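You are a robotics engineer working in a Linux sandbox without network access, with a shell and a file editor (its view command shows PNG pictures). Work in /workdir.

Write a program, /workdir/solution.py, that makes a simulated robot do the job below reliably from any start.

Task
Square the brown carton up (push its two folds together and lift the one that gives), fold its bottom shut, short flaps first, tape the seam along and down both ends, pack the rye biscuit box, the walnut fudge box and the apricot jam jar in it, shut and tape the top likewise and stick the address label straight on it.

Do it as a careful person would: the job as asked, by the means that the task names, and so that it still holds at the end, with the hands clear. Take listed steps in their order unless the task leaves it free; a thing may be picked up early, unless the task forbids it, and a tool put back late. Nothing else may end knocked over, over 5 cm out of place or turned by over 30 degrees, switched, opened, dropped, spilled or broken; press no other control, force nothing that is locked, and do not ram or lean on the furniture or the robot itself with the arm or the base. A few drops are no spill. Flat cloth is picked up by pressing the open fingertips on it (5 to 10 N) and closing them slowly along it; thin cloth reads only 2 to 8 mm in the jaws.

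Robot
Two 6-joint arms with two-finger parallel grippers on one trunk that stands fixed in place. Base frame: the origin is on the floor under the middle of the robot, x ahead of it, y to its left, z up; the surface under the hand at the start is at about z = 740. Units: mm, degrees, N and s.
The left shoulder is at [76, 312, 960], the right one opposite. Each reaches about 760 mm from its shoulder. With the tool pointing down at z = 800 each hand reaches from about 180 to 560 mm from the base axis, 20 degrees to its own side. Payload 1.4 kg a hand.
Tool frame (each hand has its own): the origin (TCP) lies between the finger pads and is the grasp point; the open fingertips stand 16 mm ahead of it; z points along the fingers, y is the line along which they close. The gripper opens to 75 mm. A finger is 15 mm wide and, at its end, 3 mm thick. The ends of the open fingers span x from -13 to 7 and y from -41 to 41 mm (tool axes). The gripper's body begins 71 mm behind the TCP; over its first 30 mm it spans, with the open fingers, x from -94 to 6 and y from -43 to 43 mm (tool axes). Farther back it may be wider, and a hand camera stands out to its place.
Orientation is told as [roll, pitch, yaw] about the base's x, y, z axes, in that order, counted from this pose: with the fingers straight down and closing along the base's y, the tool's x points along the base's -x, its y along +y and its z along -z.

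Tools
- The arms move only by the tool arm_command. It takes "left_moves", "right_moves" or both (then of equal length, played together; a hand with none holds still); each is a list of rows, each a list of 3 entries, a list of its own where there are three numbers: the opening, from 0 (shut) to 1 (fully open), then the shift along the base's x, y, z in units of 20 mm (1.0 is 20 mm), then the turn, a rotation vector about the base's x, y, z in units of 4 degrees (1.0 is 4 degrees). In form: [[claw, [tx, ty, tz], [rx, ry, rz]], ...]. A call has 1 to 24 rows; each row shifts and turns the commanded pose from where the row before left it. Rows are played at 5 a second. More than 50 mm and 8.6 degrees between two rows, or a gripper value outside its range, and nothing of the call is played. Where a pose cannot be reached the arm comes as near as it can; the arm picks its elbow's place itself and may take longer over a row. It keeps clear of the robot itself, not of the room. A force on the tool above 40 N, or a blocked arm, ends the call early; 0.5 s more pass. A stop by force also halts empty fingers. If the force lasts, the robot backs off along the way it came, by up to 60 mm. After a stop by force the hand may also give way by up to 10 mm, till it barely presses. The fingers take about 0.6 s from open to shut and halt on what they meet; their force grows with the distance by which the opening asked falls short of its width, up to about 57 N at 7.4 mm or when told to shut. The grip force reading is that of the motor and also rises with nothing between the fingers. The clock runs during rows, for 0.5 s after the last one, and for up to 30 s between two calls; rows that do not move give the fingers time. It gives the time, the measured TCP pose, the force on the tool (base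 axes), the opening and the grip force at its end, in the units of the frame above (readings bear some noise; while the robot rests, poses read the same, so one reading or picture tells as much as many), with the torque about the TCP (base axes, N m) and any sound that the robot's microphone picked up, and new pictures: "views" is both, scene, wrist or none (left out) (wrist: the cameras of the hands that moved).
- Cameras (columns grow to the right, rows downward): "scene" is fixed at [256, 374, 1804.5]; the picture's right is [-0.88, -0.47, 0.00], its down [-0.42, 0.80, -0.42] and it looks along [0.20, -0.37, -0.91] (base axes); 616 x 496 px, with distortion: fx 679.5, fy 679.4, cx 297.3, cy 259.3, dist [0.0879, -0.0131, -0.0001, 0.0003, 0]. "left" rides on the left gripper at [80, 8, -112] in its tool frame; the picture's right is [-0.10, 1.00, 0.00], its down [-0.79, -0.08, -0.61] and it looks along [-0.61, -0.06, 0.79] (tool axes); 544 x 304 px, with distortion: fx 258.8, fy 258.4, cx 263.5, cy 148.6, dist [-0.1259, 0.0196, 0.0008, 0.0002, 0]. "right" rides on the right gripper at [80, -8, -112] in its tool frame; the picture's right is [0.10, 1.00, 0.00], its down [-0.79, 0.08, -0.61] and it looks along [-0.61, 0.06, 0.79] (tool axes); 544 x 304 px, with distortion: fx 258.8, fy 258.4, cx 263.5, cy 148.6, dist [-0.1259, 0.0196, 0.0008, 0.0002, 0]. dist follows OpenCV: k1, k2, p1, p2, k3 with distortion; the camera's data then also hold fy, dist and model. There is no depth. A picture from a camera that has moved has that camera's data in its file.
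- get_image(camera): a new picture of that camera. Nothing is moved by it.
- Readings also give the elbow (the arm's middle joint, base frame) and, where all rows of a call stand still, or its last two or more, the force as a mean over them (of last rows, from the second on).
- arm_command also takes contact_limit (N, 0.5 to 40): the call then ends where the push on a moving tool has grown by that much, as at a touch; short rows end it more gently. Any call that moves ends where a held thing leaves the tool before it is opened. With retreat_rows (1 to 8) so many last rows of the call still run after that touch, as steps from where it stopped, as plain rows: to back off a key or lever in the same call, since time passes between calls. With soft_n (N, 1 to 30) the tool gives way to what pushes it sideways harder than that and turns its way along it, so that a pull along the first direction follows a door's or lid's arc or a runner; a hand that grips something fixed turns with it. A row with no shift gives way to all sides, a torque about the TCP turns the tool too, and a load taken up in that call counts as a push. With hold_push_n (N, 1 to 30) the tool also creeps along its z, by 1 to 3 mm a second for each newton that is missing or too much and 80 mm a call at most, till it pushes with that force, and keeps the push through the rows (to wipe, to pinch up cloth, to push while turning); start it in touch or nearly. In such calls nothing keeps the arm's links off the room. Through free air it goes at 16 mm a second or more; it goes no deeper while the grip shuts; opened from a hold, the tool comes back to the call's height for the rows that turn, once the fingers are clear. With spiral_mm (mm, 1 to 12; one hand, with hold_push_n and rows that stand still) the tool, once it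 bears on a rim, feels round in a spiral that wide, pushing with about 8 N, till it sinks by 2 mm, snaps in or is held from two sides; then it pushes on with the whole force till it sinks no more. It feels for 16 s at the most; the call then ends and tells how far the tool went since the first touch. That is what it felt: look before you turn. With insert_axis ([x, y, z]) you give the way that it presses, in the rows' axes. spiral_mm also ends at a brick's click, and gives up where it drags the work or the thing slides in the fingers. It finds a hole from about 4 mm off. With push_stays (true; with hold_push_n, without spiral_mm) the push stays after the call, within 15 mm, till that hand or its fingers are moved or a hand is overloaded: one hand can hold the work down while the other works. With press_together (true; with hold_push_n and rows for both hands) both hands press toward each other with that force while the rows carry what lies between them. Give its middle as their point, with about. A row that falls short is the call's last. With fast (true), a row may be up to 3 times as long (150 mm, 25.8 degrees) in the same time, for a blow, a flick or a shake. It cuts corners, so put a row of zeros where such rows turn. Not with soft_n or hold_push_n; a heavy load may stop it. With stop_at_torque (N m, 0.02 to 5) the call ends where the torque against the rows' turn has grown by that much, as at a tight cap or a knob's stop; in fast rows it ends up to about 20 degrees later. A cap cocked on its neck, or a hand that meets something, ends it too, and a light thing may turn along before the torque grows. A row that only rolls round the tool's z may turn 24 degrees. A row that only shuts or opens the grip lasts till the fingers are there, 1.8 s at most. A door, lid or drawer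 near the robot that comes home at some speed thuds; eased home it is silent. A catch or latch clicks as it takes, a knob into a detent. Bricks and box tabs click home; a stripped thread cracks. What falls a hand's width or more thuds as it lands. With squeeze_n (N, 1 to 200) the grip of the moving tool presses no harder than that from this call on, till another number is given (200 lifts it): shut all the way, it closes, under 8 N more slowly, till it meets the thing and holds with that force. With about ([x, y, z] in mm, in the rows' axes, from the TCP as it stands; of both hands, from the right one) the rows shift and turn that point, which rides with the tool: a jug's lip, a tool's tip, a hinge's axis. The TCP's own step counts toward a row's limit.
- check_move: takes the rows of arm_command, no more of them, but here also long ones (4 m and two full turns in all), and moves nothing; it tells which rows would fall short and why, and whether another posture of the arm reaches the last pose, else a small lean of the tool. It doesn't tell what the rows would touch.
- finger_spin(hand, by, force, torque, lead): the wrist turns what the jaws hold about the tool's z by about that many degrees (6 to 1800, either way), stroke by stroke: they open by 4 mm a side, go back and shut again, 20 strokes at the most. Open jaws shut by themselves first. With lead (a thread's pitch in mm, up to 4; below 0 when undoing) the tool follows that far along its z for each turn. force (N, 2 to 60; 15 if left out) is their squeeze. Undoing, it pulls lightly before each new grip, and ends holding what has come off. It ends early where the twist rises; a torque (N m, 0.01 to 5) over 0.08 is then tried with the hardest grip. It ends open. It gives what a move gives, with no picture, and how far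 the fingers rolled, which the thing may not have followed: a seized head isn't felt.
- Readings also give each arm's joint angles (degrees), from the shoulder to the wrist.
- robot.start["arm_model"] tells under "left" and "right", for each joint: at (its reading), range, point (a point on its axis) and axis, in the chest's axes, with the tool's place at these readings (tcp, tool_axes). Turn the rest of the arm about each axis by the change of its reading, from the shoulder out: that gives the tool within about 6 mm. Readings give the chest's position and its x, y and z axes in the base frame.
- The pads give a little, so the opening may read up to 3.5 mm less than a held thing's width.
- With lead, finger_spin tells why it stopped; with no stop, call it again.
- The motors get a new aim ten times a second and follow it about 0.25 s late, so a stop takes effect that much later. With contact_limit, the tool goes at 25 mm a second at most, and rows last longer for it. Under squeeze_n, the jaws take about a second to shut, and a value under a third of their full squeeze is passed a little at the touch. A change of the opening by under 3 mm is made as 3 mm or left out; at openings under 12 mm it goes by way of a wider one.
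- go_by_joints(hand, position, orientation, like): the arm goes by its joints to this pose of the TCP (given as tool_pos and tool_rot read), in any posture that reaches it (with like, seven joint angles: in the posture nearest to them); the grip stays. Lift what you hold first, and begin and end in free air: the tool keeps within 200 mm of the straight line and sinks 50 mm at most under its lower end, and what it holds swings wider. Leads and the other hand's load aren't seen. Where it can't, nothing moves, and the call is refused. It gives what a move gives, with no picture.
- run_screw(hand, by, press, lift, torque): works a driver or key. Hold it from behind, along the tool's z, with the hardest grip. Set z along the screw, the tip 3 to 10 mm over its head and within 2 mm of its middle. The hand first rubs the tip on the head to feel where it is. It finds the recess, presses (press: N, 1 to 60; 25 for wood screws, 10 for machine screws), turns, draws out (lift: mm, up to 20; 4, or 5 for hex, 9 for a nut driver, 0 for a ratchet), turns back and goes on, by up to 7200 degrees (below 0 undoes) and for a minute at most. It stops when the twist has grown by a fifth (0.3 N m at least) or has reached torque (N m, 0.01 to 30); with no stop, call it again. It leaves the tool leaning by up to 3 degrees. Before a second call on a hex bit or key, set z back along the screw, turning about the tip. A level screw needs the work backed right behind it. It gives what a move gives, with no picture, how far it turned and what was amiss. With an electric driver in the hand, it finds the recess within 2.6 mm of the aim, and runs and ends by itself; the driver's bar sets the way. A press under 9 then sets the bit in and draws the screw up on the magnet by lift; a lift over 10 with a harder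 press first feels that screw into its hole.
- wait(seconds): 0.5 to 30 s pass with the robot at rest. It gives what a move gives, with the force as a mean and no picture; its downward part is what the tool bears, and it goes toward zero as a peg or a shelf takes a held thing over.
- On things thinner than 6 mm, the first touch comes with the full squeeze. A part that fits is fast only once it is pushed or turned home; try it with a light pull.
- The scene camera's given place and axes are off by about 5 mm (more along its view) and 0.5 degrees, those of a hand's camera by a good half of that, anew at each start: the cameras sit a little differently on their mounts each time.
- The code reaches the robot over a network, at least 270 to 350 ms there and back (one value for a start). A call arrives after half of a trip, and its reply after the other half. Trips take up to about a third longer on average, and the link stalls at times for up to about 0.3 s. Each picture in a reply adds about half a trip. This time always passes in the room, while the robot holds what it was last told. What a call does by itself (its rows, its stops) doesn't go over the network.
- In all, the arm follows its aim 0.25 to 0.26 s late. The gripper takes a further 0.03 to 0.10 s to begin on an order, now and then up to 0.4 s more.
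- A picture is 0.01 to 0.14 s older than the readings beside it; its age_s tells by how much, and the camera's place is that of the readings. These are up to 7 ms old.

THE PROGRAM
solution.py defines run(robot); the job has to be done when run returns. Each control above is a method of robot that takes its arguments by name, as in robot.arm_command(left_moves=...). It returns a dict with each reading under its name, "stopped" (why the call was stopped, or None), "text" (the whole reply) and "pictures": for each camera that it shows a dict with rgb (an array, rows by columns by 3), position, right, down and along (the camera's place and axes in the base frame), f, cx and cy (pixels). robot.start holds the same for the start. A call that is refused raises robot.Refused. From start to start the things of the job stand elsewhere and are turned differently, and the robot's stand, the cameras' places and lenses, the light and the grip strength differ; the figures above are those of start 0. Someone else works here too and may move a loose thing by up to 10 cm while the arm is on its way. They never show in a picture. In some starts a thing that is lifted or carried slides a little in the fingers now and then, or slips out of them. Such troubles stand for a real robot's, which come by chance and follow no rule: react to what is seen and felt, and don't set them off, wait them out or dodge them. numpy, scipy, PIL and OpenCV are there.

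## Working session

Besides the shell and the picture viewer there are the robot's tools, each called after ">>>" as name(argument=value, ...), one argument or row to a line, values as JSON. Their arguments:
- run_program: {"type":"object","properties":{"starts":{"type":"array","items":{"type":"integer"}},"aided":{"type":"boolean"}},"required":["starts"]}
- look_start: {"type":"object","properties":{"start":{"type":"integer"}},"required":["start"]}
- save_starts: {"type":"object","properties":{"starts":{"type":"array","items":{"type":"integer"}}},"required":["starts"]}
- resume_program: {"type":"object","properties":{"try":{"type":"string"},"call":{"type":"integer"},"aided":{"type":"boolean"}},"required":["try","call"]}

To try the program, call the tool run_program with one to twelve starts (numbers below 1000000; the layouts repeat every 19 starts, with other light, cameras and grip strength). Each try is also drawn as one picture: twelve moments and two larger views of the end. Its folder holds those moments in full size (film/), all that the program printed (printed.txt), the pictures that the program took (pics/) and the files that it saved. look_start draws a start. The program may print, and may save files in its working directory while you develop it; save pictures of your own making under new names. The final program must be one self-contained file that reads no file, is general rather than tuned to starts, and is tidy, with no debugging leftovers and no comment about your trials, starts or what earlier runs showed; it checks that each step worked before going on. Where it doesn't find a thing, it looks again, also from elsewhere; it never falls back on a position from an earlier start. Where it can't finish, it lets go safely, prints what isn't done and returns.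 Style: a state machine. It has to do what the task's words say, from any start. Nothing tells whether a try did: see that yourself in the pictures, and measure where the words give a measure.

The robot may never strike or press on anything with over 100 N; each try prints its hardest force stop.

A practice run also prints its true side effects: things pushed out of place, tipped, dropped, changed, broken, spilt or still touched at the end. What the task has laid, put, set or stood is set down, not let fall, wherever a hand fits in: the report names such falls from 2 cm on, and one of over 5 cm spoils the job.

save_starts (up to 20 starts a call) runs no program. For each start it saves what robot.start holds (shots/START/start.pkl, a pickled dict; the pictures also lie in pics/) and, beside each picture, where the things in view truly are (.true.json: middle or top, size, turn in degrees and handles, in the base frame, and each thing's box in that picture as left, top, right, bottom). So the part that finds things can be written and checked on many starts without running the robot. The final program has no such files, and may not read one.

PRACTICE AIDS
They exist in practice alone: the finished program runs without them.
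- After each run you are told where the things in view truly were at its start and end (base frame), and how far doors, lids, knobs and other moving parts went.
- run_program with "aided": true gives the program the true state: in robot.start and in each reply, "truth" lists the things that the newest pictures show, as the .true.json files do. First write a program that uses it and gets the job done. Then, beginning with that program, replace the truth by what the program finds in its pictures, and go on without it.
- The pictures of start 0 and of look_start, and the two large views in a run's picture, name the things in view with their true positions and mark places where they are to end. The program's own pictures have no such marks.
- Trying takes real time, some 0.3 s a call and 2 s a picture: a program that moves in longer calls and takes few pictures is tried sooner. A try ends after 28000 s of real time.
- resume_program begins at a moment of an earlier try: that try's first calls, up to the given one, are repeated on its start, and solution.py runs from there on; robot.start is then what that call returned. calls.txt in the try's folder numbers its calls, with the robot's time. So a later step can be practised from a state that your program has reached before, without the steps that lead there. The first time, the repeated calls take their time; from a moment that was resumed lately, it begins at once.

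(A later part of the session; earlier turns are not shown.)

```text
truly, parts that move: brown carton back bottom flap turns from 90 (shut) to 0 (open) degrees: 0 at the start, -34.3 to 90.9 on the way, 90 at the end; brown carton right bottom flap turns from 90 (shut) to 0 (open) degrees: -0 at the start, -5.2 to 104.8 on the way, 89.8 at the end; brown carton back wall turns from 90 (shut) to 0 (open) degrees: 178 at the start, 45 to 178 on the way, 91.3 at the end; brown carton right wall turns from 90 (shut) to 0 (open) degrees: 2 at the start, 2 to 135 on the way, 88.7 at the end; brown carton left bottom flap turns from 90 (shut) to 0 (open) degrees: 0 at the start, 0 to 119.4 on the way, 89.7 at the end; brown carton front bottom flap turns from 90 (shut) to 0 (open) degrees: 0 at the start, -22.1 to 90.4 on the way, 90 at the end; brown carton left wall turns from 90 (shut) to 0 (open) degrees: 2 at the start, 2 to 135 on the way, 88.7 at the end; brown carton back top flap turns from 90 (shut) to 0 (open) degrees: 0 at the start, -11.4 to 90.9 on the way, 90.1 at the end
 survey fl(5,3) fe(6,4) ry(4,3) wa(5,2) ap(3,2) gu(7,4)
38 make_room; 64 square;  [93] look flat ca NO true(399,168,-100) err(3,8,1) s6/117 l14/112 r12/126 l15/110 r14/130 s2/121
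93 overbend; 105 stand_up;    [116] ['stopped in row 10 (right hand): the held thing left the tool; the commanded pose is now th']
127 place_carton; 133 true_up; 148 place_carton; 153 turn_gun; 167 spread; 174 fold_short; 202 fold_long; 222 hold_flaps; 227 fetch_gun; 239 tape;   taped True
264 put_gun_down; 271 check_seam; 276 turn_over; 294 place_carton; 309 place_carton; 314 spread; 322 pick_goods; 334 pack; 341 pick_goods; 351 pack; 358 pick_goods; 368 pack; 375 pick_goods; 375 fold_short; 402 fold_long; 422 hold_flaps; 427 fetch_gun; 439 tape;   taped True
464 put_gun_down; 471 check_seam; 476 return_gun; 490 return_gun; 493 take_label; 503 lay_label; 520 press_label; 536 stop; 544 done; todo [] 955s cpu 69

start 102: the program ran to its end; ended at 1288 s after 520 calls; force stops 0; side effects: none; picture: runs/141_start102/film.png
truly, at the start (base frame, mm): brown carton middle [359.0, 25.0, 742.0], turned -90.0 degrees; rye biscuit box middle [400.0, 240.0, 760.0], turned -90.0 degrees; brown carton inside top [312.0, 25.0, 818.0], turned -90.0 degrees; walnut fudge box middle [305.0, 212.0, 758.0], turned -80.0 degrees; apricot jam jar middle [495.0, 230.0, 765.0], turned -90.0 degrees; address label middle [485.0, -320.0, 815.0], turned -90.0 degrees; brown carton back wall middle [360.0, -125.0, 751.0], turned to 178.0 degrees (shut 90.0, open 0.0); brown carton back bottom flap middle [268.0, -125.0, 751.0], turned to 0.0 degrees (shut 90.0, open 0.0); brown carton back top flap middle [451.0, -125.0, 751.0], turned to 0.0 degrees (shut 90.0, open 0.0); brown carton front bottom flap middle [268.0, 25.0, 742.0], turned to 0.0 degrees (shut 90.0, open 0.0); brown carton left wall middle [359.0, 50.0, 748.0], turned to 2.0 degrees (shut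 90.0, open 0.0); brown carton left bottom flap middle [272.0, 50.0, 748.0], turned to 0.0 degrees (shut 90.0, open 0.0); brown carton front top flap middle [451.0, 25.0, 742.0], turned to 0.0 degrees (shut 90.0, open 0.0); brown carton left top flap middle [447.0, 50.0, 748.0], turned to 0.0 degrees (shut 90.0, open 0.0); label feeder middle [515.0, -320.0, 777.0], turned -90.0 degrees; parcel leaflet middle [705.0, -70.0, 873.0], turned -90.0 degrees
truly, at the end (base frame, mm): brown carton middle [402.0, -41.0, 795.0], turned 141.0 degrees; address label middle [431.0, -14.0, 850.0], turned -129.0 degrees; red tape gun middle [386.0, -456.0, 769.0], turned 2.0 degrees; label feeder middle [515.0, -320.0, 777.0], turned -90.0 degrees
truly, parts that move: brown carton back wall turns from 90 (shut) to 0 (open) degrees: 178 at the start, 45 to 178 on the way, 91.7 at the end; brown carton back bottom flap turns from 90 (shut) to 0 (open) degrees: 0 at the start, -18 to 90.7 on the way, 90 at the end; brown carton back top flap turns from 90 (shut) to 0 (open) degrees: 0 at the start, -11.3 to 90.8 on the way, 90.1 at the end; brown carton front bottom flap turns from 90 (shut) to 0 (open) degrees: 0 at the start, -9.3 to 90.4 on the way, 90 at the end; brown carton left wall turns from 90 (shut) to 0 (open) degrees: 2 at the start, 2 to 135 on the way, 88.3 at the end; brown carton left bottom flap turns from 90 (shut) to 0 (open) degrees: 0 at the start, -4.2 to 125.3 on the way, 89.7 at the end; brown carton front top flap turns from 90 (shut) to 0 (open) degrees: 0 at the start, -10.4 to 90.4 on the way, 90.1 at the end; brown carton left top flap turns from 90 (shut) to 0 (open) degrees: 0 at the start, -2.6 to 101.8 on the way, 89.8 at the end
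 survey fl(-6,0) fe(-4,2) gu(-4,2) ry(-9,0) wa(-8,-1) ap(-9,1)
38 make_room; 64 square;  [93] look flat ca NO true(364,22,-90) err(-11,4,1) s91/276 l0/122 r0/107 l15/110 r0/110 s56/229
93 overbend; 105 stand_up;    [116] ['stopped in row 10 (right hand): the held thing left the tool; the commanded pose is now th']
126 place_carton; 142 place_carton; 147 turn_gun; 161 spread; 169 fold_short; 196 fold_long; 216 hold_flaps; 221 fetch_gun; 233 tape;   taped True
258 put_gun_down; 265 check_seam; 270 turn_over; 288 place_carton; 293 spread; 301 pick_goods; 312 pack; 318 pick_goods; 328 pack; 334 pick_goods; 344 pack; 350 pick_goods; 350 fold_short; 377 fold_long; 397 hold_flaps; 402 fetch_gun; 414 tape;   taped True
439 put_gun_down; 446 check_seam; 451 return_gun; 465 return_gun; 468 take_label; 478 lay_label; 496 press_label; 512 stop; 520 done; todo [] 886s cpu 61

start 103: the program ran to its end; ended at 1412 s after 581 calls; force stops 0; side effects: none; picture: runs/141_start103/film.png
truly, at the start (base frame, mm): brown carton middle [323.0, 127.0, 742.0], turned -85.0 degrees; rye biscuit box middle [366.0, 346.0, 760.0], turned 100.0 degrees; brown carton inside top [276.0, 123.0, 818.0], turned -85.0 degrees; walnut fudge box middle [228.0, 386.0, 758.0], turned -2.0 degrees; apricot jam jar middle [466.0, 367.0, 765.0], turned -105.0 degrees; address label middle [429.0, -219.0, 815.0], turned -90.0 degrees; brown carton back bottom flap middle [244.0, -30.0, 751.0], turned to 0.0 degrees (shut 90.0, open 0.0); brown carton back wall middle [335.0, -23.0, 751.0], turned to 178.0 degrees (shut 90.0, open 0.0); brown carton front bottom flap middle [232.0, 119.0, 742.0], turned to 0.0 degrees (shut 90.0, open 0.0); brown carton left bottom flap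 middle [234.0, 145.0, 748.0], turned to 0.0 degrees (shut 90.0, open 0.0); brown carton left wall middle [321.0, 152.0, 748.0], turned to 2.0 degrees (shut 90.0, open 0.0); brown carton back top flap middle [426.0, -15.0, 751.0], turned to 0.0 degrees (shut 90.0, open 0.0); brown carton front top flap middle [414.0, 134.0, 742.0], turned to 0.0 degrees (shut 90.0, open 0.0); brown carton left top flap middle [408.0, 159.0, 748.0], turned to 0.0 degrees (shut 90.0, open 0.0); label feeder middle [459.0, -219.0, 777.0], turned -90.0 degrees; parcel leaflet middle [639.0, 38.0, 873.0], turned -90.0 degrees
truly, at the end (base frame, mm): brown carton middle [371.0, -41.0, 795.0], turned 142.0 degrees; address label middle [398.0, -14.0, 850.0], turned -127.0 degrees; red tape gun middle [413.0, -382.0, 769.0], turned 1.0 degrees; label feeder middle [459.0, -219.0, 777.0], turned -90.0 degrees
truly, parts that move: brown carton back bottom flap turns from 90 (shut) to 0 (open) degrees: 0 at the start, -35.3 to 91.1 on the way, 90 at the end; brown carton back wall turns from 90 (shut) to 0 (open) degrees: 178 at the start, 45 to 178 on the way, 90.5 at the end; brown carton front bottom flap turns from 90 (shut) to 0 (open) degrees: 0 at the start, -23.4 to 90.4 on the way, 90 at the end; brown carton left bottom flap turns from 90 (shut) to 0 (open) degrees: 0 at the start, 0 to 104 on the way, 89.7 at the end; brown carton left wall turns from 90 (shut) to 0 (open) degrees: 2 at the start, 2 to 135 on the way, 89.5 at the end; brown carton back top flap turns from 90 (shut) to 0 (open) degrees: 0 at the start, -10.7 to 90.9 on the way, 90 at the end; brown carton front top flap turns from 90 (shut) to 0 (open) degrees: 0 at the start, -10.4 to 90.4 on the way, 90.1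 at the end; brown carton left top flap turns from 90 (shut) to 0 (open) degrees: 0 at the start, -1.9 to 102.3 on the way, 89.8 at the end
re;  [91] look flat ca NO true(347,192,-88) err(-4,1,0) s71/251 l0/112 r0/107 l13/114 r0/106 s14/225
91 overbend; 103 stand_up;    [114] ['stopped in row 7 (right hand): the held thing left the tool; the commanded pose is now the']
   [115] ['stopped in row 4 (right hand): the held thing left the tool; the commanded pose is now the']
stand_up: the flap is not in the fingers
  TROUBLE 117 
118 recover; 121 find_carton;  [129] look flat ca NO true(384,54,-91) err(-29,-3,2) s16/224 l8/134 r1/118 l15/107 r0/107 s0/235
 [129] look lying c NO true(384,54,-91,-,-) err(-29,-3,2,-,-) s35/300 l17/153 r0/124 l34/118 r18/126 s0/263
 [129] look bottom NO true(-,-,-,-,-,-,-,-) err(-,-,-,-,-,-,-,-) s12/424 l1/329 r4/156 l4/273 r5/151 s8/434
129 stand_up;    [140] ['stopped in row 8 (right hand): the held thing left the tool; the commanded pose is now the']
150 place_carton; 155 true_up; 170 place_carton; 175 turn_gun; 189 spread; 196 fold_short;    [212] ['left hand out of reach, approached as far as the arm can: row 19 (row 19: the arm would me']
   [214] ['left hand out of reach, approached as far as the arm can: row 1 (row 1: the arm would meet']
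   [215] ['left hand out of reach, approached as far as the arm can: row 1 (row 1: the arm would meet']
   [216] ['left hand out of reach, approached as far as the arm can: row 1 (row 1: the arm would meet']
   [217] ['left hand out of reach, approached as far as the arm can: row 6 (row 6: the arm would meet']
   [218] ['left hand out of reach, approached as far as the arm can: row 2 (row 2: the arm would meet']
223 fold_long; 243 hold_flaps; 248 fetch_gun; 260 tape;   taped True
285 put_gun_down; 292 check_seam; 297 turn_over; 315 place_carton; 330 place_carton; 335 spread; 343 pick_goods; 354 pack; 360 pick_goods; 376 pick_goods; 386 pack; 393 pick_goods; 403 pack; 410 pick_goods; 410 fold_short;    [426] ['left hand out of reach, approached as far as the arm can: row 16 (row 16: the arm would me']
   [428] ['left hand out of reach, approached as far as the arm can: row 1 (row 1: the arm would meet']
   [429] ['left hand out of reach, approached as far as the arm can: row 1 (row 1: the arm would meet']
   [433] ['left hand out of reach, approached as far as the arm can: row 3 (row 3: the arm would meet']
437 fold_long; 457 hold_flaps; 462 fetch_gun; 474 tape;   taped True
499 put_gun_down; 506 check_seam; 512 return_gun; 526 return_gun; 529 take_label; 539 lay_label; 557 press_label; 573 stop; 581 done; todo [] 991s cpu 91

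start 104: the program ran to its end; ended at 1440 s after 605 calls; force stops 0; side effects: none; picture: runs/141_start104/film.png
truly, at the start (base frame, mm): brown carton middle [470.0, 184.0, 742.0], turned -83.0 degrees; rye biscuit box middle [464.0, 438.0, 760.0], turned -89.0 degrees; brown carton inside top [423.0, 178.0, 818.0], turned -83.0 degrees; walnut fudge box middle [321.0, 403.0, 758.0], turned 153.0 degrees; apricot jam jar middle [556.0, 411.0, 765.0], turned -73.0 degrees; address label middle [525.0, -125.0, 815.0], turned -99.0 degrees; brown carton back bottom flap middle [399.0, 24.0, 751.0], turned to 0.0 degrees (shut 90.0, open 0.0); brown carton left bottom flap middle [380.0, 198.0, 748.0], turned to 0.0 degrees (shut 90.0, open 0.0); brown carton front bottom flap middle [379.0, 172.0, 742.0], turned to 0.0 degrees (shut 90.0, open 0.0); brown carton left wall middle [467.0, 209.0, 748.0], turned to 2.0 degrees (shut 90.0, open 0.0); brown carton back wall middle [489.0, 36.0, 751.0], turned to 178.0 degrees (shut 90.0, open 0.0); brown carton left top flap middle [554.0, 220.0, 748.0], turned to 0.0 degrees (shut 90.0, open 0.0); brown carton front top flap middle [561.0, 196.0, 742.0], turned to 0.0 degrees (shut 90.0, open 0.0); brown carton back top flap middle [580.0, 47.0, 751.0], turned to 0.0 degrees (shut 90.0, open 0.0); label feeder middle [556.0, -129.0, 777.0], turned -99.0 degrees; red tape gun middle [462.0, -321.0, 769.0], turned 9.0 degrees
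truly, at the end (base frame, mm): brown carton middle [374.0, -2.0, 795.0], turned 138.0 degrees; address label middle [401.0, 25.0, 850.0], turned -131.0 degrees; red tape gun middle [463.0, -322.0, 769.0], turned 11.0 degrees; brown carton right wall middle [349.0, 124.0, 795.0], turned to 89.1 degrees (shut 90.0, open 0.0)
truly, parts that move: brown carton back bottom flap turns from 90 (shut) to 0 (open) degrees: 0 at the start, -35.9 to 90.9 on the way, 90 at the end; brown carton left bottom flap turns from 90 (shut) to 0 (open) degrees: 0 at the start, 0 to 105.1 on the way, 89.7 at the end; brown carton front bottom flap turns from 90 (shut) to 0 (open) degrees: 0 at the start, -22.4 to 90.4 on the way, 90 at the end; brown carton left wall turns from 90 (shut) to 0 (open) degrees: 2 at the start, 2 to 135 on the way, 89.1 at the end; brown carton back wall turns from 90 (shut) to 0 (open) degrees: 178 at the start, 45 to 178 on the way, 90.9 at the end; brown carton left top flap turns from 90 (shut) to 0 (open) degrees: 0 at the start, -3.2 to 99.4 on the way, 89.8 at the end; brown carton front top flap turns from 90 (shut) to 0 (open) degrees: 0 at the start, -10.4 to 90.4 on the way, 90.1 at the end; brown carton back top flap turns from 90 (shut) to 0 (open) degrees: 0 at the start, -9.6 to 90.8 on the way, 90.1 at the end
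 survey fl(8,-10) fe(-2,-13) ry(14,-11) wa(14,-8) ap(13,-14) gu(-8,-7)
36 make_room; 75 make_room; 75 square;  [104] look flat ca NO true(460,209,-100) err(5,-9,-1) s80/221 l0/116 r0/109 l20/114 r0/109 s41/223
104 overbend; 116 stand_up;    [127] ['stopped in row 8 (right hand): the held thing left the tool; the commanded pose is now the']
   [128] ['stopped in row 3 (right hand): the held thing left the tool; the commanded pose is now the']
139 place_carton; 144 true_up; 159 place_carton; 164 turn_gun; 178 spread; 185 fold_short; 212 fold_long; 232 hold_flaps; 237 fetch_gun; 249 tape;   taped True
274 put_gun_down; 281 check_seam; 286 turn_over; 304 place_carton; 319 place_carton; 324 spread; 332 pick_goods; 343 pack; 350 pick_goods; 360 pack; 366 pick_goods; 376 pack; 383 pick_goods; 383 fold_short; 410 fold_long; 430 hold_flaps; 435 fetch_gun; 447 tape;   taped False
472 put_gun_down; 479 check_seam; 487 fetch_gun; 499 tape;    [518] ['the left upper arm leant on something, up to 5 N']
  taped True
524 put_gun_down; 531 check_seam; 537 return_gun; 551 return_gun; 554 take_label; 564 lay_label;    [580] ['right hand out of reach, approached as far as the arm can: row 11 (row 11: the arm would m']
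581 press_label;    [582] ['left hand out of reach, approached as far as the arm can: row 1 (row 1: the arm would meet']
   [585] ['left hand out of reach, approached as far as the arm can: row 4 (row 4: the arm would meet']
   [586] ['left hand out of reach, approached as far as the arm can: row 1 (row 1: the arm would meet']
   [588] ['left hand out of reach, approached as far as the arm can: row 6 (row 6: the arm would meet']
597 stop; 605 done; todo [] 1026s cpu 74

start 105: the program ran to its end; ended at 1232 s after 517 calls; force stops 0; side effects: none; picture: runs/141_start105/film.png
truly, at the start (base frame, mm): brown carton middle [456.0, 53.0, 742.0], turned -81.0 degrees; rye biscuit box middle [533.0, 266.0, 760.0], turned 78.0 degrees; brown carton inside top [410.0, 46.0, 818.0], turned -81.0 degrees; walnut fudge box middle [399.0, 279.0, 758.0], turned 48.0 degrees; apricot jam jar middle [632.0, 267.0, 765.0], turned -95.0 degrees; address label middle [586.0, -248.0, 815.0], turned -77.0 degrees; brown carton back bottom flap middle [389.0, -109.0, 751.0], turned to 0.0 degrees (shut 90.0, open 0.0); brown carton front bottom flap middle [366.0, 39.0, 742.0], turned to 0.0 degrees (shut 90.0, open 0.0); brown carton left bottom flap middle [366.0, 64.0, 748.0], turned to 0.0 degrees (shut 90.0, open 0.0); brown carton back wall middle [479.0, -95.0, 751.0], turned to 178.0 degrees (shut 90.0, open 0.0); brown carton left wall middle [452.0, 78.0, 748.0], turned to 2.0 degrees (shut 90.0, open 0.0); brown carton left top flap middle [539.0, 92.0, 748.0], turned to 0.0 degrees (shut 90.0, open 0.0); brown carton back top flap middle [570.0, -81.0, 751.0], turned to 0.0 degrees (shut 90.0, open 0.0); brown carton front top flap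 middle [546.0, 67.0, 742.0], turned to 0.0 degrees (shut 90.0, open 0.0); label feeder middle [616.0, -241.0, 777.0], turned -77.0 degrees; red tape gun middle [459.0, -447.0, 769.0], turned 2.0 degrees
truly, at the end (base frame, mm): brown carton middle [382.0, -44.0, 795.0], turned 148.0 degrees; address label middle [407.0, -18.0, 850.0], turned -122.0 degrees; red tape gun middle [456.0, -451.0, 769.0], turned 5.0 degrees
truly, parts that move: brown carton back bottom flap turns from 90 (shut) to 0 (open) degrees: 0 at the start, -37 to 90.9 on the way, 90.1 at the end; brown carton front bottom flap turns from 90 (shut) to 0 (open) degrees: 0 at the start, -8.4 to 90.4 on the way, 90 at the end; brown carton left bottom flap turns from 90 (shut) to 0 (open) degrees: 0 at the start, -3.7 to 106.6 on the way, 89.7 at the end; brown carton back wall turns from 90 (shut) to 0 (open) degrees: 178 at the start, 45 to 178 on the way, 89.4 at the end; brown carton left wall turns from 90 (shut) to 0 (open) degrees: 2 at the start, 2 to 135 on the way, 90.6 at the end; brown carton left top flap turns from 90 (shut) to 0 (open) degrees: 0 at the start, -2.2 to 101.7 on the way, 89.7 at the end; brown carton back top flap turns from 90 (shut) to 0 (open) degrees: 0 at the start, -9.8 to 90.9 on the way, 90 at the end; brown carton front top flap turns from 90 (shut) to 0 (open) degrees: 0 at the start, -10.5 to 90.4 on the way, 90.1 at the end
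 survey fl(11,5) fe(9,4) gu(8,6) ry(10,4) wa(12,4) ap(9,4)
37 make_room; 37 square;  [65] look flat ca NO true(461,53,-81) err(6,3,0) s83/193 l12/115 r0/91 l14/118 r0/98 s26/193
65 overbend; 77 stand_up;    [88] ['stopped in row 10 (right hand): the held thing left the tool; the commanded pose is now th']
98 place_carton; 113 place_carton; 118 turn_gun; 132 spread; 140 fold_short; 167 fold_long; 187 hold_flaps; 192 fetch_gun; 204 tape;   taped True
229 put_gun_down; 236 check_seam; 241 turn_over; 259 place_carton; 264 spread; 272 pick_goods; 283 pack; 289 pick_goods; 299 pack; 305 pick_goods; 315 pack; 321 pick_goods; 321 fold_short; 348 fold_long; 368 hold_flaps; 373 fetch_gun; 385 tape; tape: the tape gun has slipped in the fingers
  TROUBLE 389  ## box(8,-10,1,-1,90,90,90,90) roller(-135,39,19) off(16,-9,-30) ax(0,0)
  taped False
390 recover; 390 regrip_gun; 397 fetch_gun; 410 tape;   taped True
435 put_gun_down; 442 check_seam; 448 return_gun; 462 return_gun; 465 take_label; 475 lay_label; 493 press_label; 509 stop; 517 done; todo [] 864s cpu 57

start 106: the program ran to its end; ended at 1263 s after 512 calls; force stops 0; side effects: none; picture: runs/141_start106/film.png
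truly, at the start (base frame, mm): brown carton middle [400.0, 132.0, 742.0], turned -108.0 degrees; rye biscuit box middle [400.0, 340.0, 760.0], turned -90.0 degrees; brown carton inside top [355.0, 147.0, 818.0], turned -108.0 degrees; walnut fudge box middle [268.0, 397.0, 758.0], turned -117.0 degrees; apricot jam jar middle [495.0, 330.0, 765.0], turned -90.0 degrees; address label middle [485.0, -220.0, 815.0], turned -90.0 degrees; brown carton back bottom flap middle [267.0, 17.0, 751.0], turned to 0.0 degrees (shut 90.0, open 0.0); brown carton back wall middle [354.0, -11.0, 751.0], turned to 178.0 degrees (shut 90.0, open 0.0); brown carton back top flap middle [441.0, -38.0, 751.0], turned to 0.0 degrees (shut 90.0, open 0.0); brown carton left bottom flap middle [324.0, 183.0, 748.0], turned to 0.0 degrees (shut 90.0, open 0.0); brown carton front bottom flap middle [313.0, 160.0, 742.0], turned to 0.0 degrees (shut 90.0, open 0.0); brown carton left wall middle [407.0, 156.0, 748.0], turned to 2.0 degrees (shut 90.0, open 0.0); brown carton front top flap middle [487.0, 105.0, 742.0], turned to 0.0 degrees (shut 90.0, open 0.0); brown carton left top flap middle [491.0, 130.0, 748.0], turned to 0.0 degrees (shut 90.0, open 0.0); label feeder middle [515.0, -220.0, 777.0], turned -90.0 degrees; red tape gun middle [386.0, -355.0, 769.0], turned 0.0 degrees
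truly, at the end (base frame, mm): brown carton middle [399.0, -36.0, 795.0], turned 144.0 degrees; address label middle [426.0, -10.0, 850.0], turned -125.0 degrees; red tape gun middle [392.0, -348.0, 769.0], turned -2.0 degrees; label feeder middle [515.0, -220.0, 777.0], turned -90.0 degrees
truly, parts that move: brown carton back bottom flap turns from 90 (shut) to 0 (open) degrees: 0 at the start, -32.9 to 90.9 on the way, 90 at the end; brown carton back wall turns from 90 (shut) to 0 (open) degrees: 178 at the start, 45 to 178 on the way, 90.3 at the end; brown carton back top flap turns from 90 (shut) to 0 (open) degrees: 0 at the start, -10.1 to 90.9 on the way, 90 at the end; brown carton left bottom flap turns from 90 (shut) to 0 (open) degrees: 0 at the start, 0 to 106.9 on the way, 89.7 at the end; brown carton front bottom flap turns from 90 (shut) to 0 (open) degrees: 0 at the start, -24.6 to 90.4 on the way, 90 at the end; brown carton left wall turns from 90 (shut) to 0 (open) degrees: 2 at the start, 2 to 135 on the way, 89.7 at the end; brown carton front top flap turns from 90 (shut) to 0 (open) degrees: 0 at the start, -10.2 to 90.4 on the way, 90 at the end; brown carton left top flap turns from 90 (shut) to 0 (open) degrees: 0 at the start, -2.2 to 99.9 on the way, 89.7 at the end
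 survey fl(-4,-7) fe(-15,-10) gu(-20,-5) ry(2,-9) wa(4,-5) ap(1,-12)
37 make_room; 37 square;  [66] look flat ca NO true(400,130,-110) err(-4,-5,1) s57/202 l6/121 r0/122 l11/119 r0/123 s39/202
66 overbend; 77 stand_up;    [88] ['stopped in row 10 (right hand): the held thing left the tool; the commanded pose is now th']
   [89] ['stopped in row 4 (right hand): the held thing left the tool; the commanded pose is now the']
   [97] ["right hand out of reach, approached as far as the arm can: row 1 (row 1: the arm can't tak"]
100 place_carton; 105 true_up; 120 place_carton; 125 turn_gun;  [128] look gun 0.61 true(386,-355,0) err(-22,-6,0) r45/70 s47/77
139 spread; 146 fold_short; 173 fold_long; 193 hold_flaps; 198 fetch_gun;  [201] look gun 0.55 true(368,-371,36) err(-23,-7,0) r42/72 s26/57
209 tape;   taped True
234 put_gun_down; 241 check_seam; 246 turn_over; 264 place_carton; 279 place_carton; 284 spread; 292 pick_goods; 303 pack; 309 pick_goods; 319 pack; 326 pick_goods; 336 pack; 342 pick_goods; 342 fold_short; 369 fold_long; 389 hold_flaps; 394 fetch_gun;  [397] look gun 0.53 true(382,-380,39) err(-24,-8,-1) r51/83 s24/56
405 tape;   taped True
430 put_gun_down; 437 check_seam; 443 return_gun;  [446] look gun 0.51 true(377,-373,35) err(-24,-9,0) r46/77 s19/56
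457 return_gun;  [460] look gun 0.60 true(392,-348,-2) err(-21,-7,0) r43/76 s41/67
460 take_label; 470 lay_label; 488 press_label; 504 stop; 512 done; todo [] 869s cpu 62

start 107: the program ran to its end; ended at 1300 s after 551 calls; force stops 0; side effects: none; picture: runs/141_start107/film.png
truly, at the start (base frame, mm): brown carton middle [476.0, 146.0, 742.0], turned -64.0 degrees; rye biscuit box middle [523.0, 358.0, 760.0], turned -103.0 degrees; brown carton inside top [433.0, 125.0, 818.0], turned -64.0 degrees; walnut fudge box middle [379.0, 365.0, 758.0], turned -123.0 degrees; apricot jam jar middle [616.0, 320.0, 765.0], turned -95.0 degrees; address label middle [549.0, -178.0, 815.0], turned -116.0 degrees; brown carton front bottom flap middle [394.0, 106.0, 742.0], turned to 0.0 degrees (shut 90.0, open 0.0); brown carton back bottom flap middle [460.0, -29.0, 751.0], turned to 0.0 degrees (shut 90.0, open 0.0); brown carton left bottom flap middle [386.0, 130.0, 748.0], turned to 0.0 degrees (shut 90.0, open 0.0); brown carton left wall middle [465.0, 168.0, 748.0], turned to 2.0 degrees (shut 90.0, open 0.0); brown carton back wall middle [542.0, 11.0, 751.0], turned to 178.0 degrees (shut 90.0, open 0.0); brown carton left top flap middle [543.0, 207.0, 748.0], turned to 0.0 degrees (shut 90.0, open 0.0); brown carton front top flap middle [558.0, 186.0, 742.0], turned to 0.0 degrees (shut 90.0, open 0.0); label feeder middle [577.0, -191.0, 777.0], turned -116.0 degrees; brown carton back top flap middle [624.0, 51.0, 751.0], turned to 0.0 degrees (shut 90.0, open 0.0)
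truly, at the end (base frame, mm): brown carton middle [429.0, -14.0, 795.0], turned 145.0 degrees; address label middle [452.0, 14.0, 850.0], turned -125.0 degrees; red tape gun middle [479.0, -383.0, 769.0], turned 1.0 degrees; brown carton right wall middle [389.0, 108.0, 795.0], turned to 89.5 degrees (shut 90.0, open 0.0)
truly, parts that move: brown carton front bottom flap turns from 90 (shut) to 0 (open) degrees: 0 at the start, -22 to 90.4 on the way, 90 at the end; brown carton back bottom flap turns from 90 (shut) to 0 (open) degrees: 0 at the start, -36.7 to 91.2 on the way, 90 at the end; brown carton left bottom flap turns from 90 (shut) to 0 (open) degrees: 0 at the start, 0 to 120.6 on the way, 89.7 at the end; brown carton left wall turns from 90 (shut) to 0 (open) degrees: 2 at the start, 2 to 135 on the way, 89.5 at the end; brown carton back wall turns from 90 (shut) to 0 (open) degrees: 178 at the start, 45 to 178 on the way, 90.5 at the end; brown carton left top flap turns from 90 (shut) to 0 (open) degrees: 0 at the start, -2.3 to 105.1 on the way, 89.8 at the end; brown carton front top flap turns from 90 (shut) to 0 (open) degrees: 0 at the start, -10.9 to 90.4 on the way, 90.1 at the end; brown carton back top flap turns from 90 (shut) to 0 (open) degrees: 0 at the start, -12 to 91.2 on the way, 90.1 at the end
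 survey fl(-9,3) fe(-5,5) gu(-4,5) ry(-10,2) wa(-10,1) ap(-10,3)
37 make_room; 63 make_room; 63 square;  [89] look flat ca NO true(465,170,-93) err(-13,7,0) s81/248 l0/109 r0/107 l17/109 r0/112 s62/234
89 overbend; 101 stand_up;    [112] ['stopped in row 6 (right hand): the held thing left the tool; the commanded pose is now the']
   [113] ['stopped in row 8 (right hand): the held thing left the tool; the commanded pose is now the']
123 place_carton; 129 true_up; 145 place_carton; 151 turn_gun; 165 spread; 172 fold_short; 199 fold_long; 219 hold_flaps; 224 fetch_gun; 236 tape;   taped True
261 put_gun_down; 268 check_seam; 273 turn_over; 291 place_carton; 306 place_carton; 311 spread; 319 pick_goods; 330 pack; 337 pick_goods;    [347] ['stopped in row 5 (left hand): the held thing left the tool; the commanded pose is now the ']
pick_goods: stopped in row 5 (left hand): the held thing left the tool; the commanded pose is now the measured one
  TROUBLE 347  ## box(-6,8,-2,0,-1,-,-12,-11)
348 recover; 351 pick_goods; 360 pack; 366 pick_goods; 376 pack; 382 pick_goods; 382 fold_short; 409 fold_long; 429 hold_flaps; 434 fetch_gun; 446 tape;   taped True
471 put_gun_down; 478 check_seam; 483 return_gun; 497 return_gun; 500 take_label; 510 lay_label; 527 press_label;    [528] ['left hand out of reach, approached as far as the arm can: row 3 (row 3: the arm would meet']
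   [531] ['left hand out of reach, approached as far as the arm can: row 6 (row 6: the arm would meet']
543 stop; 551 done; todo [] 888s cpu 60

start 110: the program ran to its end; ended at 1356 s after 570 calls; force stops 0; side effects: rye biscuit box was let fall 2 cm into its place; picture: runs/141_start110/film.png
truly, at the start (base frame, mm): brown carton middle [487.0, 68.0, 742.0], turned -120.0 degrees; rye biscuit box middle [504.0, 308.0, 760.0], turned -102.0 degrees; brown carton inside top [446.0, 91.0, 818.0], turned -120.0 degrees; walnut fudge box middle [378.0, 300.0, 758.0], turned 173.0 degrees; apricot jam jar middle [596.0, 356.0, 765.0], turned -113.0 degrees; address label middle [534.0, -203.0, 815.0], turned -93.0 degrees; brown carton back bottom flap middle [334.0, -17.0, 751.0], turned to 0.0 degrees (shut 90.0, open 0.0); brown carton right bottom flap middle [325.0, -41.0, 744.0], turned to -0.0 degrees (shut 90.0, open 0.0); brown carton back wall middle [413.0, -62.0, 751.0], turned to 178.0 degrees (shut 90.0, open 0.0); brown carton front bottom flap middle [408.0, 113.0, 742.0], turned to 0.0 degrees (shut 90.0, open 0.0); brown carton back top flap middle [492.0, -108.0, 751.0], turned to 0.0 degrees (shut 90.0, open 0.0); brown carton left bottom flap middle [424.0, 133.0, 748.0], turned to 0.0 degrees (shut 90.0, open 0.0); brown carton left wall middle [500.0, 89.0, 748.0], turned to 2.0 degrees (shut 90.0, open 0.0); brown carton front top flap middle [567.0, 22.0, 742.0], turned to 0.0 degrees (shut 90.0, open 0.0); label feeder middle [564.0, -204.0, 777.0], turned -93.0 degrees; brown carton left top flap middle [576.0, 46.0, 748.0], turned to 0.0 degrees (shut 90.0, open 0.0)
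truly, at the end (base frame, mm): brown carton middle [390.0, -60.0, 795.0], turned 139.0 degrees; address label middle [415.0, -35.0, 850.0], turned -130.0 degrees; red tape gun middle [544.0, -379.0, 769.0], turned 3.0 degrees
truly, parts that move: brown carton back bottom flap turns from 90 (shut) to 0 (open) degrees: 0 at the start, -41.8 to 90.7 on the way, 90.1 at the end; brown carton right bottom flap turns from 90 (shut) to 0 (open) degrees: -0 at the start, -1.9 to 106.7 on the way, 89.7 at the end; brown carton back wall turns from 90 (shut) to 0 (open) degrees: 178 at the start, 45 to 178 on the way, 92 at the end; brown carton front bottom flap turns from 90 (shut) to 0 (open) degrees: 0 at the start, -22.7 to 90.4 on the way, 90 at the end; brown carton back top flap turns from 90 (shut) to 0 (open) degrees: 0 at the start, -10.7 to 90.7 on the way, 90 at the end; brown carton left bottom flap turns from 90 (shut) to 0 (open) degrees: 0 at the start, -0.8 to 119.9 on the way, 89.7 at the end; brown carton left wall turns from 90 (shut) to 0 (open) degrees: 2 at the start, 2 to 135 on the way, 88 at the end; brown carton front top flap turns from 90 (shut) to 0 (open) degrees: 0 at the start, -10.9 to 90.4 on the way, 90.1 at the end
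 survey fl(0,7) fe(5,9) gu(7,9) ry(-6,6) wa(-6,3) ap(-8,7)
37 make_room; 49 make_room; 61 make_room; 73 make_room; 73 square;  [99] look flat ca NO true(482,70,-119) err(4,9,1) s65/224 l0/151 r0/119 l19/125 r0/133 s43/229
99 overbend; 111 stand_up;    [122] ['stopped in row 6 (right hand): the held thing left the tool; the commanded pose is now the']
stand_up: the flap is not in the fingers
  TROUBLE 124 
125 recover; 128 find_carton;  [136] look flat ca NO true(413,-52,-123) err(-1,10,3) s37/266 l25/230 r0/85 l31/214 r0/73 s24/266
 [136] look bottom NO true(-,-,-,-,-,-,-,-) err(-,-,-,-,-,-,-,-) s22/291 l17/323 r2/162 l66/340 r4/182 s5/396
136 stand_up;    [147] ['stopped in row 10 (right hand): the held thing left the tool; the commanded pose is now th']
   [148] ['stopped in row 7 (right hand): the held thing left the tool; the commanded pose is now the']
159 place_carton; 164 true_up; 179 place_carton; 184 turn_gun; 198 spread; 205 fold_short; 232 fold_long; 252 hold_flaps; 257 fetch_gun; 269 tape;   taped True
294 put_gun_down; 301 check_seam; 306 turn_over; 324 place_carton; 339 place_carton; 344 spread; 352 pick_goods; 363 pack; 369 pick_goods; 379 pack; 385 pick_goods; 395 pack; 401 pick_goods; 401 fold_short; 428 fold_long; 448 hold_flaps; 453 fetch_gun; 465 tape;   taped True
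490 put_gun_down; 497 check_seam; 502 return_gun; 516 return_gun; 519 take_label; 529 lay_label; 546 press_label; 562 stop; 570 done; todo [] 973s cpu 92

start 113: the program ran to its end; ended at 1342 s after 578 calls; force stops 0; side effects: none; picture: runs/141_start113/film.png
truly, at the start (base frame, mm): brown carton middle [353.0, 165.0, 742.0], turned -87.0 degrees; rye biscuit box middle [407.0, 386.0, 760.0], turned -98.0 degrees; brown carton inside top [306.0, 162.0, 818.0], turned -87.0 degrees; walnut fudge box middle [280.0, 408.0, 758.0], turned -69.0 degrees; apricot jam jar middle [518.0, 412.0, 765.0], turned -79.0 degrees; address label middle [448.0, -140.0, 815.0], turned -92.0 degrees; brown carton back bottom flap middle [270.0, 10.0, 751.0], turned to 0.0 degrees (shut 90.0, open 0.0); brown carton back wall middle [361.0, 15.0, 751.0], turned to 178.0 degrees (shut 90.0, open 0.0); brown carton front bottom flap middle [262.0, 159.0, 742.0], turned to 0.0 degrees (shut 90.0, open 0.0); brown carton left bottom flap middle [264.0, 185.0, 748.0], turned to 0.0 degrees (shut 90.0, open 0.0); brown carton left wall middle [352.0, 190.0, 748.0], turned to 2.0 degrees (shut 90.0, open 0.0); brown carton back top flap middle [453.0, 20.0, 751.0], turned to 0.0 degrees (shut 90.0, open 0.0); brown carton front top flap middle [444.0, 170.0, 742.0], turned to 0.0 degrees (shut 90.0, open 0.0); brown carton left top flap middle [439.0, 195.0, 748.0], turned to 0.0 degrees (shut 90.0, open 0.0); label feeder middle [478.0, -141.0, 777.0], turned -92.0 degrees; parcel leaflet middle [673.0, 76.0, 873.0], turned -95.0 degrees
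truly, at the end (base frame, mm): brown carton middle [376.0, -28.0, 795.0], turned 143.0 degrees; address label middle [402.0, -2.0, 850.0], turned -127.0 degrees; red tape gun middle [481.0, -350.0, 769.0], turned -16.0 degrees
truly, parts that move: brown carton back bottom flap turns from 90 (shut) to 0 (open) degrees: 0 at the start, -43.8 to 90.7 on the way, 90.1 at the end; brown carton back wall turns from 90 (shut) to 0 (open) degrees: 178 at the start, 45 to 178 on the way, 92 at the end; brown carton front bottom flap turns from 90 (shut) to 0 (open) degrees: 0 at the start, -22 to 90.4 on the way, 90 at the end; brown carton left bottom flap turns from 90 (shut) to 0 (open) degrees: 0 at the start, 0 to 123.3 on the way, 89.7 at the end; brown carton left wall turns from 90 (shut) to 0 (open) degrees: 2 at the start, 2 to 135 on the way, 88 at the end; brown carton back top flap turns from 90 (shut) to 0 (open) degrees: 0 at the start, -10.5 to 90.7 on the way, 90.1 at the end; brown carton front top flap turns from 90 (shut) to 0 (open) degrees: 0 at the start, -11.5 to 90.4 on the way, 90.1 at the end; brown carton left top flap turns from 90 (shut) to 0 (open) degrees: 0 at the start, -2.3 to 101.8 on the way, 89.8 at the end
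 survey fl(0,1) fe(0,1) gu(0,5) ry(0,1) wa(0,0) ap(-1,0)
38 make_room; 38 square; 62 make_room; 62 square;  [85] look flat ca NO true(334,126,-81) err(-1,0,0) s92/197 l0/107 r0/86 l16/108 r0/73 s86/197
85 overbend; 97 stand_up;    [108] ['stopped in row 10 (right hand): the held thing left the tool; the commanded pose is now th']
   [109] ['stopped in row 7 (right hand): the held thing left the tool; the commanded pose is now the']
119 place_carton; 134 place_carton; 139 true_up; 154 place_carton; 169 place_carton; 174 turn_gun; 188 spread; 196 fold_short; 223 fold_long; 243 hold_flaps; 248 fetch_gun; 260 tape;   taped True
285 put_gun_down; 292 check_seam; 297 turn_over; 315 place_carton; 330 place_carton; 335 spread; 343 pick_goods; pick_goods: the rye biscuit box is not in the fingers
  TROUBLE 353  ## box(-2,-4,0,2,0,-,-10,-)
354 recover; 357 pick_goods; 367 pack; 374 pick_goods; 384 pack; 390 pick_goods; 400 pack; 407 pick_goods; 407 fold_short; 434 fold_long; 454 hold_flaps; 459 fetch_gun; 471 tape;    [490] ['the left upper arm leant on something, up to 5 N']
  taped True
496 put_gun_down; 503 check_seam; 509 return_gun; 523 return_gun; 526 take_label; 536 lay_label; 554 press_label; 570 stop; 578 done; todo [] 940s cpu 76

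start 114: the program ran to its end; ended at 359 s after 138 calls; force stops 0; side effects: none; picture: runs/141_start114/film.png
truly, at the start (base frame, mm): brown carton middle [464.0, -26.0, 742.0], turned -94.0 degrees; rye biscuit box middle [474.0, 175.0, 760.0], turned -97.0 degrees; brown carton inside top [417.0, -23.0, 818.0], turned -94.0 degrees; walnut fudge box middle [352.0, 171.0, 758.0], turned -72.0 degrees; apricot jam jar middle [603.0, 167.0, 765.0], turned -63.0 degrees; address label middle [590.0, -358.0, 815.0], turned -83.0 degrees; brown carton back bottom flap middle [364.0, -169.0, 751.0], turned to 0.0 degrees (shut 90.0, open 0.0); brown carton back wall middle [455.0, -175.0, 751.0], turned to 178.0 degrees (shut 90.0, open 0.0); brown carton front bottom flap middle [373.0, -20.0, 742.0], turned to 0.0 degrees (shut 90.0, open 0.0); brown carton left bottom flap middle [379.0, 5.0, 748.0], turned to 0.0 degrees (shut 90.0, open 0.0); brown carton back top flap middle [546.0, -181.0, 751.0], turned to 0.0 degrees (shut 90.0, open 0.0); brown carton left wall middle [466.0, 0.0, 748.0], turned to 2.0 degrees (shut 90.0, open 0.0); brown carton front top flap middle [555.0, -31.0, 742.0], turned to 0.0 degrees (shut 90.0, open 0.0); brown carton left top flap middle [553.0, -6.0, 748.0], turned to 0.0 degrees (shut 90.0, open 0.0); label feeder middle [621.0, -355.0, 777.0], turned -83.0 degrees; red tape gun middle [463.0, -523.0, 769.0], turned 8.0 degrees
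truly, at the end (base frame, mm): brown carton middle [464.0, -26.0, 742.0], turned -94.0 degrees; rye biscuit box middle [479.0, 267.0, 760.0], turned -96.0 degrees; brown carton inside top [417.0, -23.0, 818.0], turned -94.0 degrees; walnut fudge box middle [352.0, 171.0, 758.0], turned -72.0 degrees; apricot jam jar middle [603.0, 167.0, 765.0], turned -63.0 degrees; address label middle [590.0, -358.0, 815.0], turned -83.0 degrees; brown carton left wall middle [466.0, 0.0, 748.0], turned to 2.0 degrees (shut 90.0, open 0.0); brown carton left bottom flap middle [379.0, 5.0, 748.0], turned to 0.0 degrees (shut 90.0, open 0.0); red tape gun middle [463.0, -523.0, 769.0], turned 8.0 degrees; brown carton left top flap middle [553.0, -6.0, 748.0], turned to 0.0 degrees (shut 90.0, open 0.0); brown carton front bottom flap middle [373.0, -20.0, 742.0], turned to 0.0 degrees (shut 90.0, open 0.0); brown carton front top flap middle [555.0, -31.0, 742.0], turned to 0.0 degrees (shut 90.0, open 0.0); brown carton right bottom flap middle [366.0, -195.0, 744.0], turned to -0.0 degrees (shut 90.0, open 0.0); brown carton back bottom flap middle [364.0, -169.0, 751.0], turned to 0.0 degrees (shut 90.0, open 0.0); brown carton right wall middle [453.0, -200.0, 744.0], turned to 2.0 degrees (shut 90.0, open 0.0); label feeder middle [621.0, -355.0, 777.0], turned -83.0 degrees
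truly, parts that move: brown carton back bottom flap turns from 90 (shut) to 0 (open) degrees: 0 at the start, 0 to 0 on the way, 0 at the end; brown carton back wall turns from 90 (shut) to 0 (open) degrees: 178 at the start, 178 to 178 on the way, 178 at the end; brown carton front bottom flap turns from 90 (shut) to 0 (open) degrees: 0 at the start, 0 to 0 on the way, 0 at the end; brown carton left bottom flap turns from 90 (shut) to 0 (open) degrees: 0 at the start, 0 to 0 on the way, 0 at the end; brown carton back top flap turns from 90 (shut) to 0 (open) degrees: 0 at the start, 0 to 0 on the way, 0 at the end; brown carton left wall turns from 90 (shut) to 0 (open) degrees: 2 at the start, 2 to 2 on the way, 2 at the end; brown carton front top flap turns from 90 (shut) to 0 (open) degrees: 0 at the start, 0 to 0 on the way, 0 at the end; brown carton left top flap turns from 90 (shut) to 0 (open) degrees: 0 at the start, 0 to 0 on the way, 0 at the end
l0/35 s0/2
 [47] look rye bis NO true(479,267,-96) err(10,-90,0) l4/54 s0/13 s0/13 l4/54 l4/53 s0/13
 [50] look rye bis NO true(479,267,-96) err(10,-90,0) l6/61 s0/7 s0/6 l6/61 l5/61 s0/8
 [53] look rye bis NO true(479,267,-96) err(10,-90,0) l2/78 s7/35 s2/38 l4/78 l5/75 s0/38
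make_room: the rye biscuit box is not to be seen
  TROUBLE 53 
54 recover; 57 find_carton;  [65] look lying c NO true(464,-26,-94,-,-) err(12,3,1,-,-) s25/180 l44/207 r14/110 l60/193 r21/103 s25/254
65 make_room;  [68] look rye bis NO true(479,267,-96) err(10,-90,0) l3/57 s0/13 s0/13 l3/57 l5/54 s0/14
 [71] look rye bis NO true(479,267,-96) err(10,-90,0) l6/61 s0/7 s0/6 l6/61 l6/61 s0/7
 [74] look rye bis NO true(479,267,-96) err(10,-90,0) l5/75 s0/35 s2/37 l1/78 l5/75 s0/35
make_room: the rye biscuit box is not to be seen
  TROUBLE 74 
75 recover; 78 find_carton;  [86] look lying c NO true(464,-26,-94,-,-) err(11,3,1,-,-) s25/183 l42/206 r15/111 l63/193 r20/104 s21/247
86 make_room;  [89] look rye bis NO true(479,267,-96) err(10,-90,0) l3/57 s0/13 s0/13 l3/57 l3/55 s0/13
 [92] look rye bis NO true(479,267,-96) err(10,-90,0) l6/61 s0/7 s0/6 l6/61 l6/61 s0/7
 [95] look rye bis NO true(479,267,-96) err(10,-90,0) l2/78 s7/35 s2/40 l5/78 l4/74 s0/35
make_room: the rye biscuit box is not to be seen
  TROUBLE 95 
96 recover; 99 find_carton;  [107] look lying c NO true(464,-26,-94,-,-) err(11,3,1,-,-) s25/181 l44/200 r15/111 l61/190 r21/105 s20/246
107 make_room;  [110] look rye bis NO true(479,267,-96) err(10,-90,0) l3/54 s0/13 s0/13 l3/54 l3/53 s0/13
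 [113] look rye bis NO true(479,267,-96) err(10,-90,0) l6/61 s0/7 s0/6 l6/61 l5/61 s0/8
 [116] look rye bis NO true(479,267,-96) err(10,-90,0) l4/75 s0/38 s2/40 l3/78 l5/75 s0/36
make_room: the rye biscuit box is not to be seen
  TROUBLE 116 
117 recover; 120 find_carton;  [128] look lying c NO true(464,-26,-94,-,-) err(11,3,1,-,-) s13/181 l43/199 r15/116 l63/191 r9/84 s31/261
128 make_room;  [131] look rye bis NO true(479,267,-96) err(10,-90,0) l3/54 s0/13 s0/13 l4/54 l4/54 s0/14
 [134] look rye bis NO true(479,267,-96) err(10,-90,0) l6/61 s0/7 s0/6 l5/61 l6/61 s0/7
 [137] look rye bis NO true(479,267,-96) err(10,-90,0) l2/78 s7/35 s2/38 l4/78 l5/74 s0/36
make_room: the rye biscuit box is not to be seen
  TROUBLE 137 
todo ['square the carton up', 'fold and tape the bottom', 'pack the rye biscuit box', 'pack the walnut fudge box', 'pack the apricot jam jar', 'fold and tape the top', 'put the tape gun back', 'stick the label on'] 304s cpu 79
```

```bash
cd /workdir/dev; cat vw.py; head -c 2500 ../runs/141_start99/printed.txt; echo; grep -n "pack" ../runs/141_start110/log.txt | head -8 | cut -c1-200; python vw.py 141_start114:47,50,53 
```

```text
from y1 import *
import glob
def entries(run):
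    """looks of a run with the job as it was at the start of that state"""
    f=f'/workdir/runs/{run}/'; S=sorted((int(os.path.basename(p).split('_')[1]),os.path.getmtime(p),p) for p in glob.glob(f+'state_*.pkl'))
    for e in pickle.load(open(f+'views.pkl','rb')):
        c=[p for n,_,p in S if n<e[0]] or [S[0][2]]
        yield e,c[-1]
def job(p): return pickle.load(open(p,'rb'))['job']
TI={}
def mk(e,run=None): return [View(c,p,{h:Pose(*x) for h,x in r.items()},TI.setdefault((run,c),[])) for c,p,r in e[-1]]
if __name__=='__main__':
    ims=[]
    for a in sys.argv[1:]:
        run,ns=a.split(':'); ns=[int(x) for x in ns.split(',')]; done=set()
        for e,p in entries(run):
            if e[0] in ns and e[0] not in done:
                done.add(e[0]); W=job(p).world
                for v in mk(e,run):
                    if e[1]=='share': W.aim(v); im=v.rgb.copy(); uv=v.project(e[3].reshape(-1,3))
                    else:
                        W.put(e[1],e[4],1); W.aim(v); B=MODELS[e[1]](*e[4]); v.hidden+=[b for b in W.blocks(e[1],*(CARTONS if e[1] in CARTONS else ()))]; own,pl,n,outer=v.outline(B); uv=v.project(points_on(B,own,pl)) if len(own) else []
                        im=v.rgb.copy()
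                        if v.camera=='scene': ims.append(cv2.copyMakeBorder(draw(W,v,[e[1]],w=110,size=304),0,0,120,120,0)); continue
                    for q in uv: cv2.circle(im,tuple(int(x) for x in np.rint(q)),1,(0,255,0),-1)
                    ims.append(im)
    save(ims,2 if len(ims)<5 else 3)
 survey fl(14,-3) fe(5,-5) ry(18,-4) wa(18,-2) ap(18,-6) gu(0,-1)
37 make_room; 88 make_room; 88 square;  [117] look flat ca NO true(378,221,-95) err(22,-5,2) s72/259 l0/120 r0/94 l13/115 r0/97 s44/243
117 overbend; 129 stand_up;    [140] ['stopped in row 6 (right hand): the held thing left the tool; the commanded pose is now the']
151 place_carton; 156 true_up; 171 place_carton; 176 true_up; 191 place_carton; 196 turn_gun; 210 spread; 218 fold_short;    [224] ['left hand out of reach, approached as far as the arm can: row 11 (row 11: the arm would me']
fold_short: the left hand did not get to its place
  TROUBLE 224  ## box(13,1,1,-1,0,-1,-7,-11)
225 recover;    [227] ['left hand out of reach, approached as far as the arm can: row 1 (row 1: the arm would meet']
231 find_carton;  [240] look bottom 0.31 true(398,37,170,-22,0,-1,-3,-7) err(33,0,-16,21,-3,1,-3,-5) s230/422 l32/275 r4/155 l66/260 r10/167 s27/394
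 [240] look bottom NO true(-,-,-,-,-,-,-,-) err(-,-,-,-,-,-,-,-) s177/450 l30/315 r5/187 l45/314 r6/180 s47/390
 [240] look bottom NO true(-,-,-,-,-,-,-,-) err(-,-,-,-,-,-,-,-) s65/319 l26/306 r2/166 l43/261 r9/186 s11/301
 [240] look bottom NO true(-,-,-,-,-,-,-,-) err(-,-,-,-,-,-,-,-) s57/265 l7/262 r2/210 l48/285 r4/204 s8/258
240 place_carton; 245 true_up; 261 place_carton; 266 spread; 273 fold_short; 300 fold_long; 320 hold_flaps; 325 fetch_gun; 337 tape;   taped True
362 put_gun_down; 369 check_seam; 374 turn_over; 392 place_carton; 407 place_carton; 412 spread; 420 pick_goods;  [427] look rye bis 0.92 true(358,456,111) err(20,-6,-1) l40/40 s41/48
431 pack; 438 pick_goods;  [441] look walnut  0.64 true(267,430,120) err(20,-6,-2) l22/56 s46/54
 [444] look walnut  0.67 true(267,430,120) err(22,-4,-2) l22/33 s0/0
448 pack; 455 pick_goods;  [458] look apricot 0.63 true(468,474,-69) err(21,-6,0) l21/35 s0/0
 [461] look apricot NO true(412,551,-72) err(77,-83,0) l0/61 s0/0 s0/0 l0/61 l0/61 s0/0
 [464] look apricot NO true(412,551,-72) err(77,-83,0) l0/33 s0/0 s0/0 l0/33 l0/33 s0/0
 [467] look apricot NO true(412,551,-72) err(77,-83,0) l0/38 s0/24 s0/24 l0/38 l0/38 s0/24
 [470] look apricot NO true(412,551,-72) err(77,-83,0) l0/35 s0/24 s0/24 l0/35 l0/35 s0/24
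pick_goods: the apricot jam jar is not to be seen
  TROUBLE 470  ## box(19,-2,1,-1,-1,-,-10,-)
471 recover; 474 pick_goods;  [477] look apricot NO true(412,551,-72) err(77,-83,0) l0/33 s0/0 s0/0 l0/33 l0/33 s0/0
 [480] look apricot NO true(412,551,-72) err(77,-83,0) l0/38 s0/24 s0/24 l0/38 l0/38 s
256:364 pack t852 |l (-7,-1,134) e(-2,-1,-3) F(2,0,-1) g54 
257:366 pack t856 |l (-12,19,12) e(-2,-3,-3) F(-3,0,0) g54 
258:367 pack t860 |l (-14,33,-65) e(0,-3,0) F(4,-1,3) g54 
259:368 pack t862 |l (-14,34,-67) e(0,-3,-1) F(4,-1,3) g64 
260:369 pack t866 |l (-5,1,135) e(-2,-1,-5) F(-6,-1,1) g64 
269:380 pack t890 |l (-7,-1,132) e(-2,-1,-5) F(6,0,-3) g52 
270:382 pack t894 |l (-13,-17,14) e(-2,0,-3) F(0,0,-1) g52 
271:383 pack t898 |l (-14,-31,-65) e(0,-2,0) F(0,0,3) g52 
```

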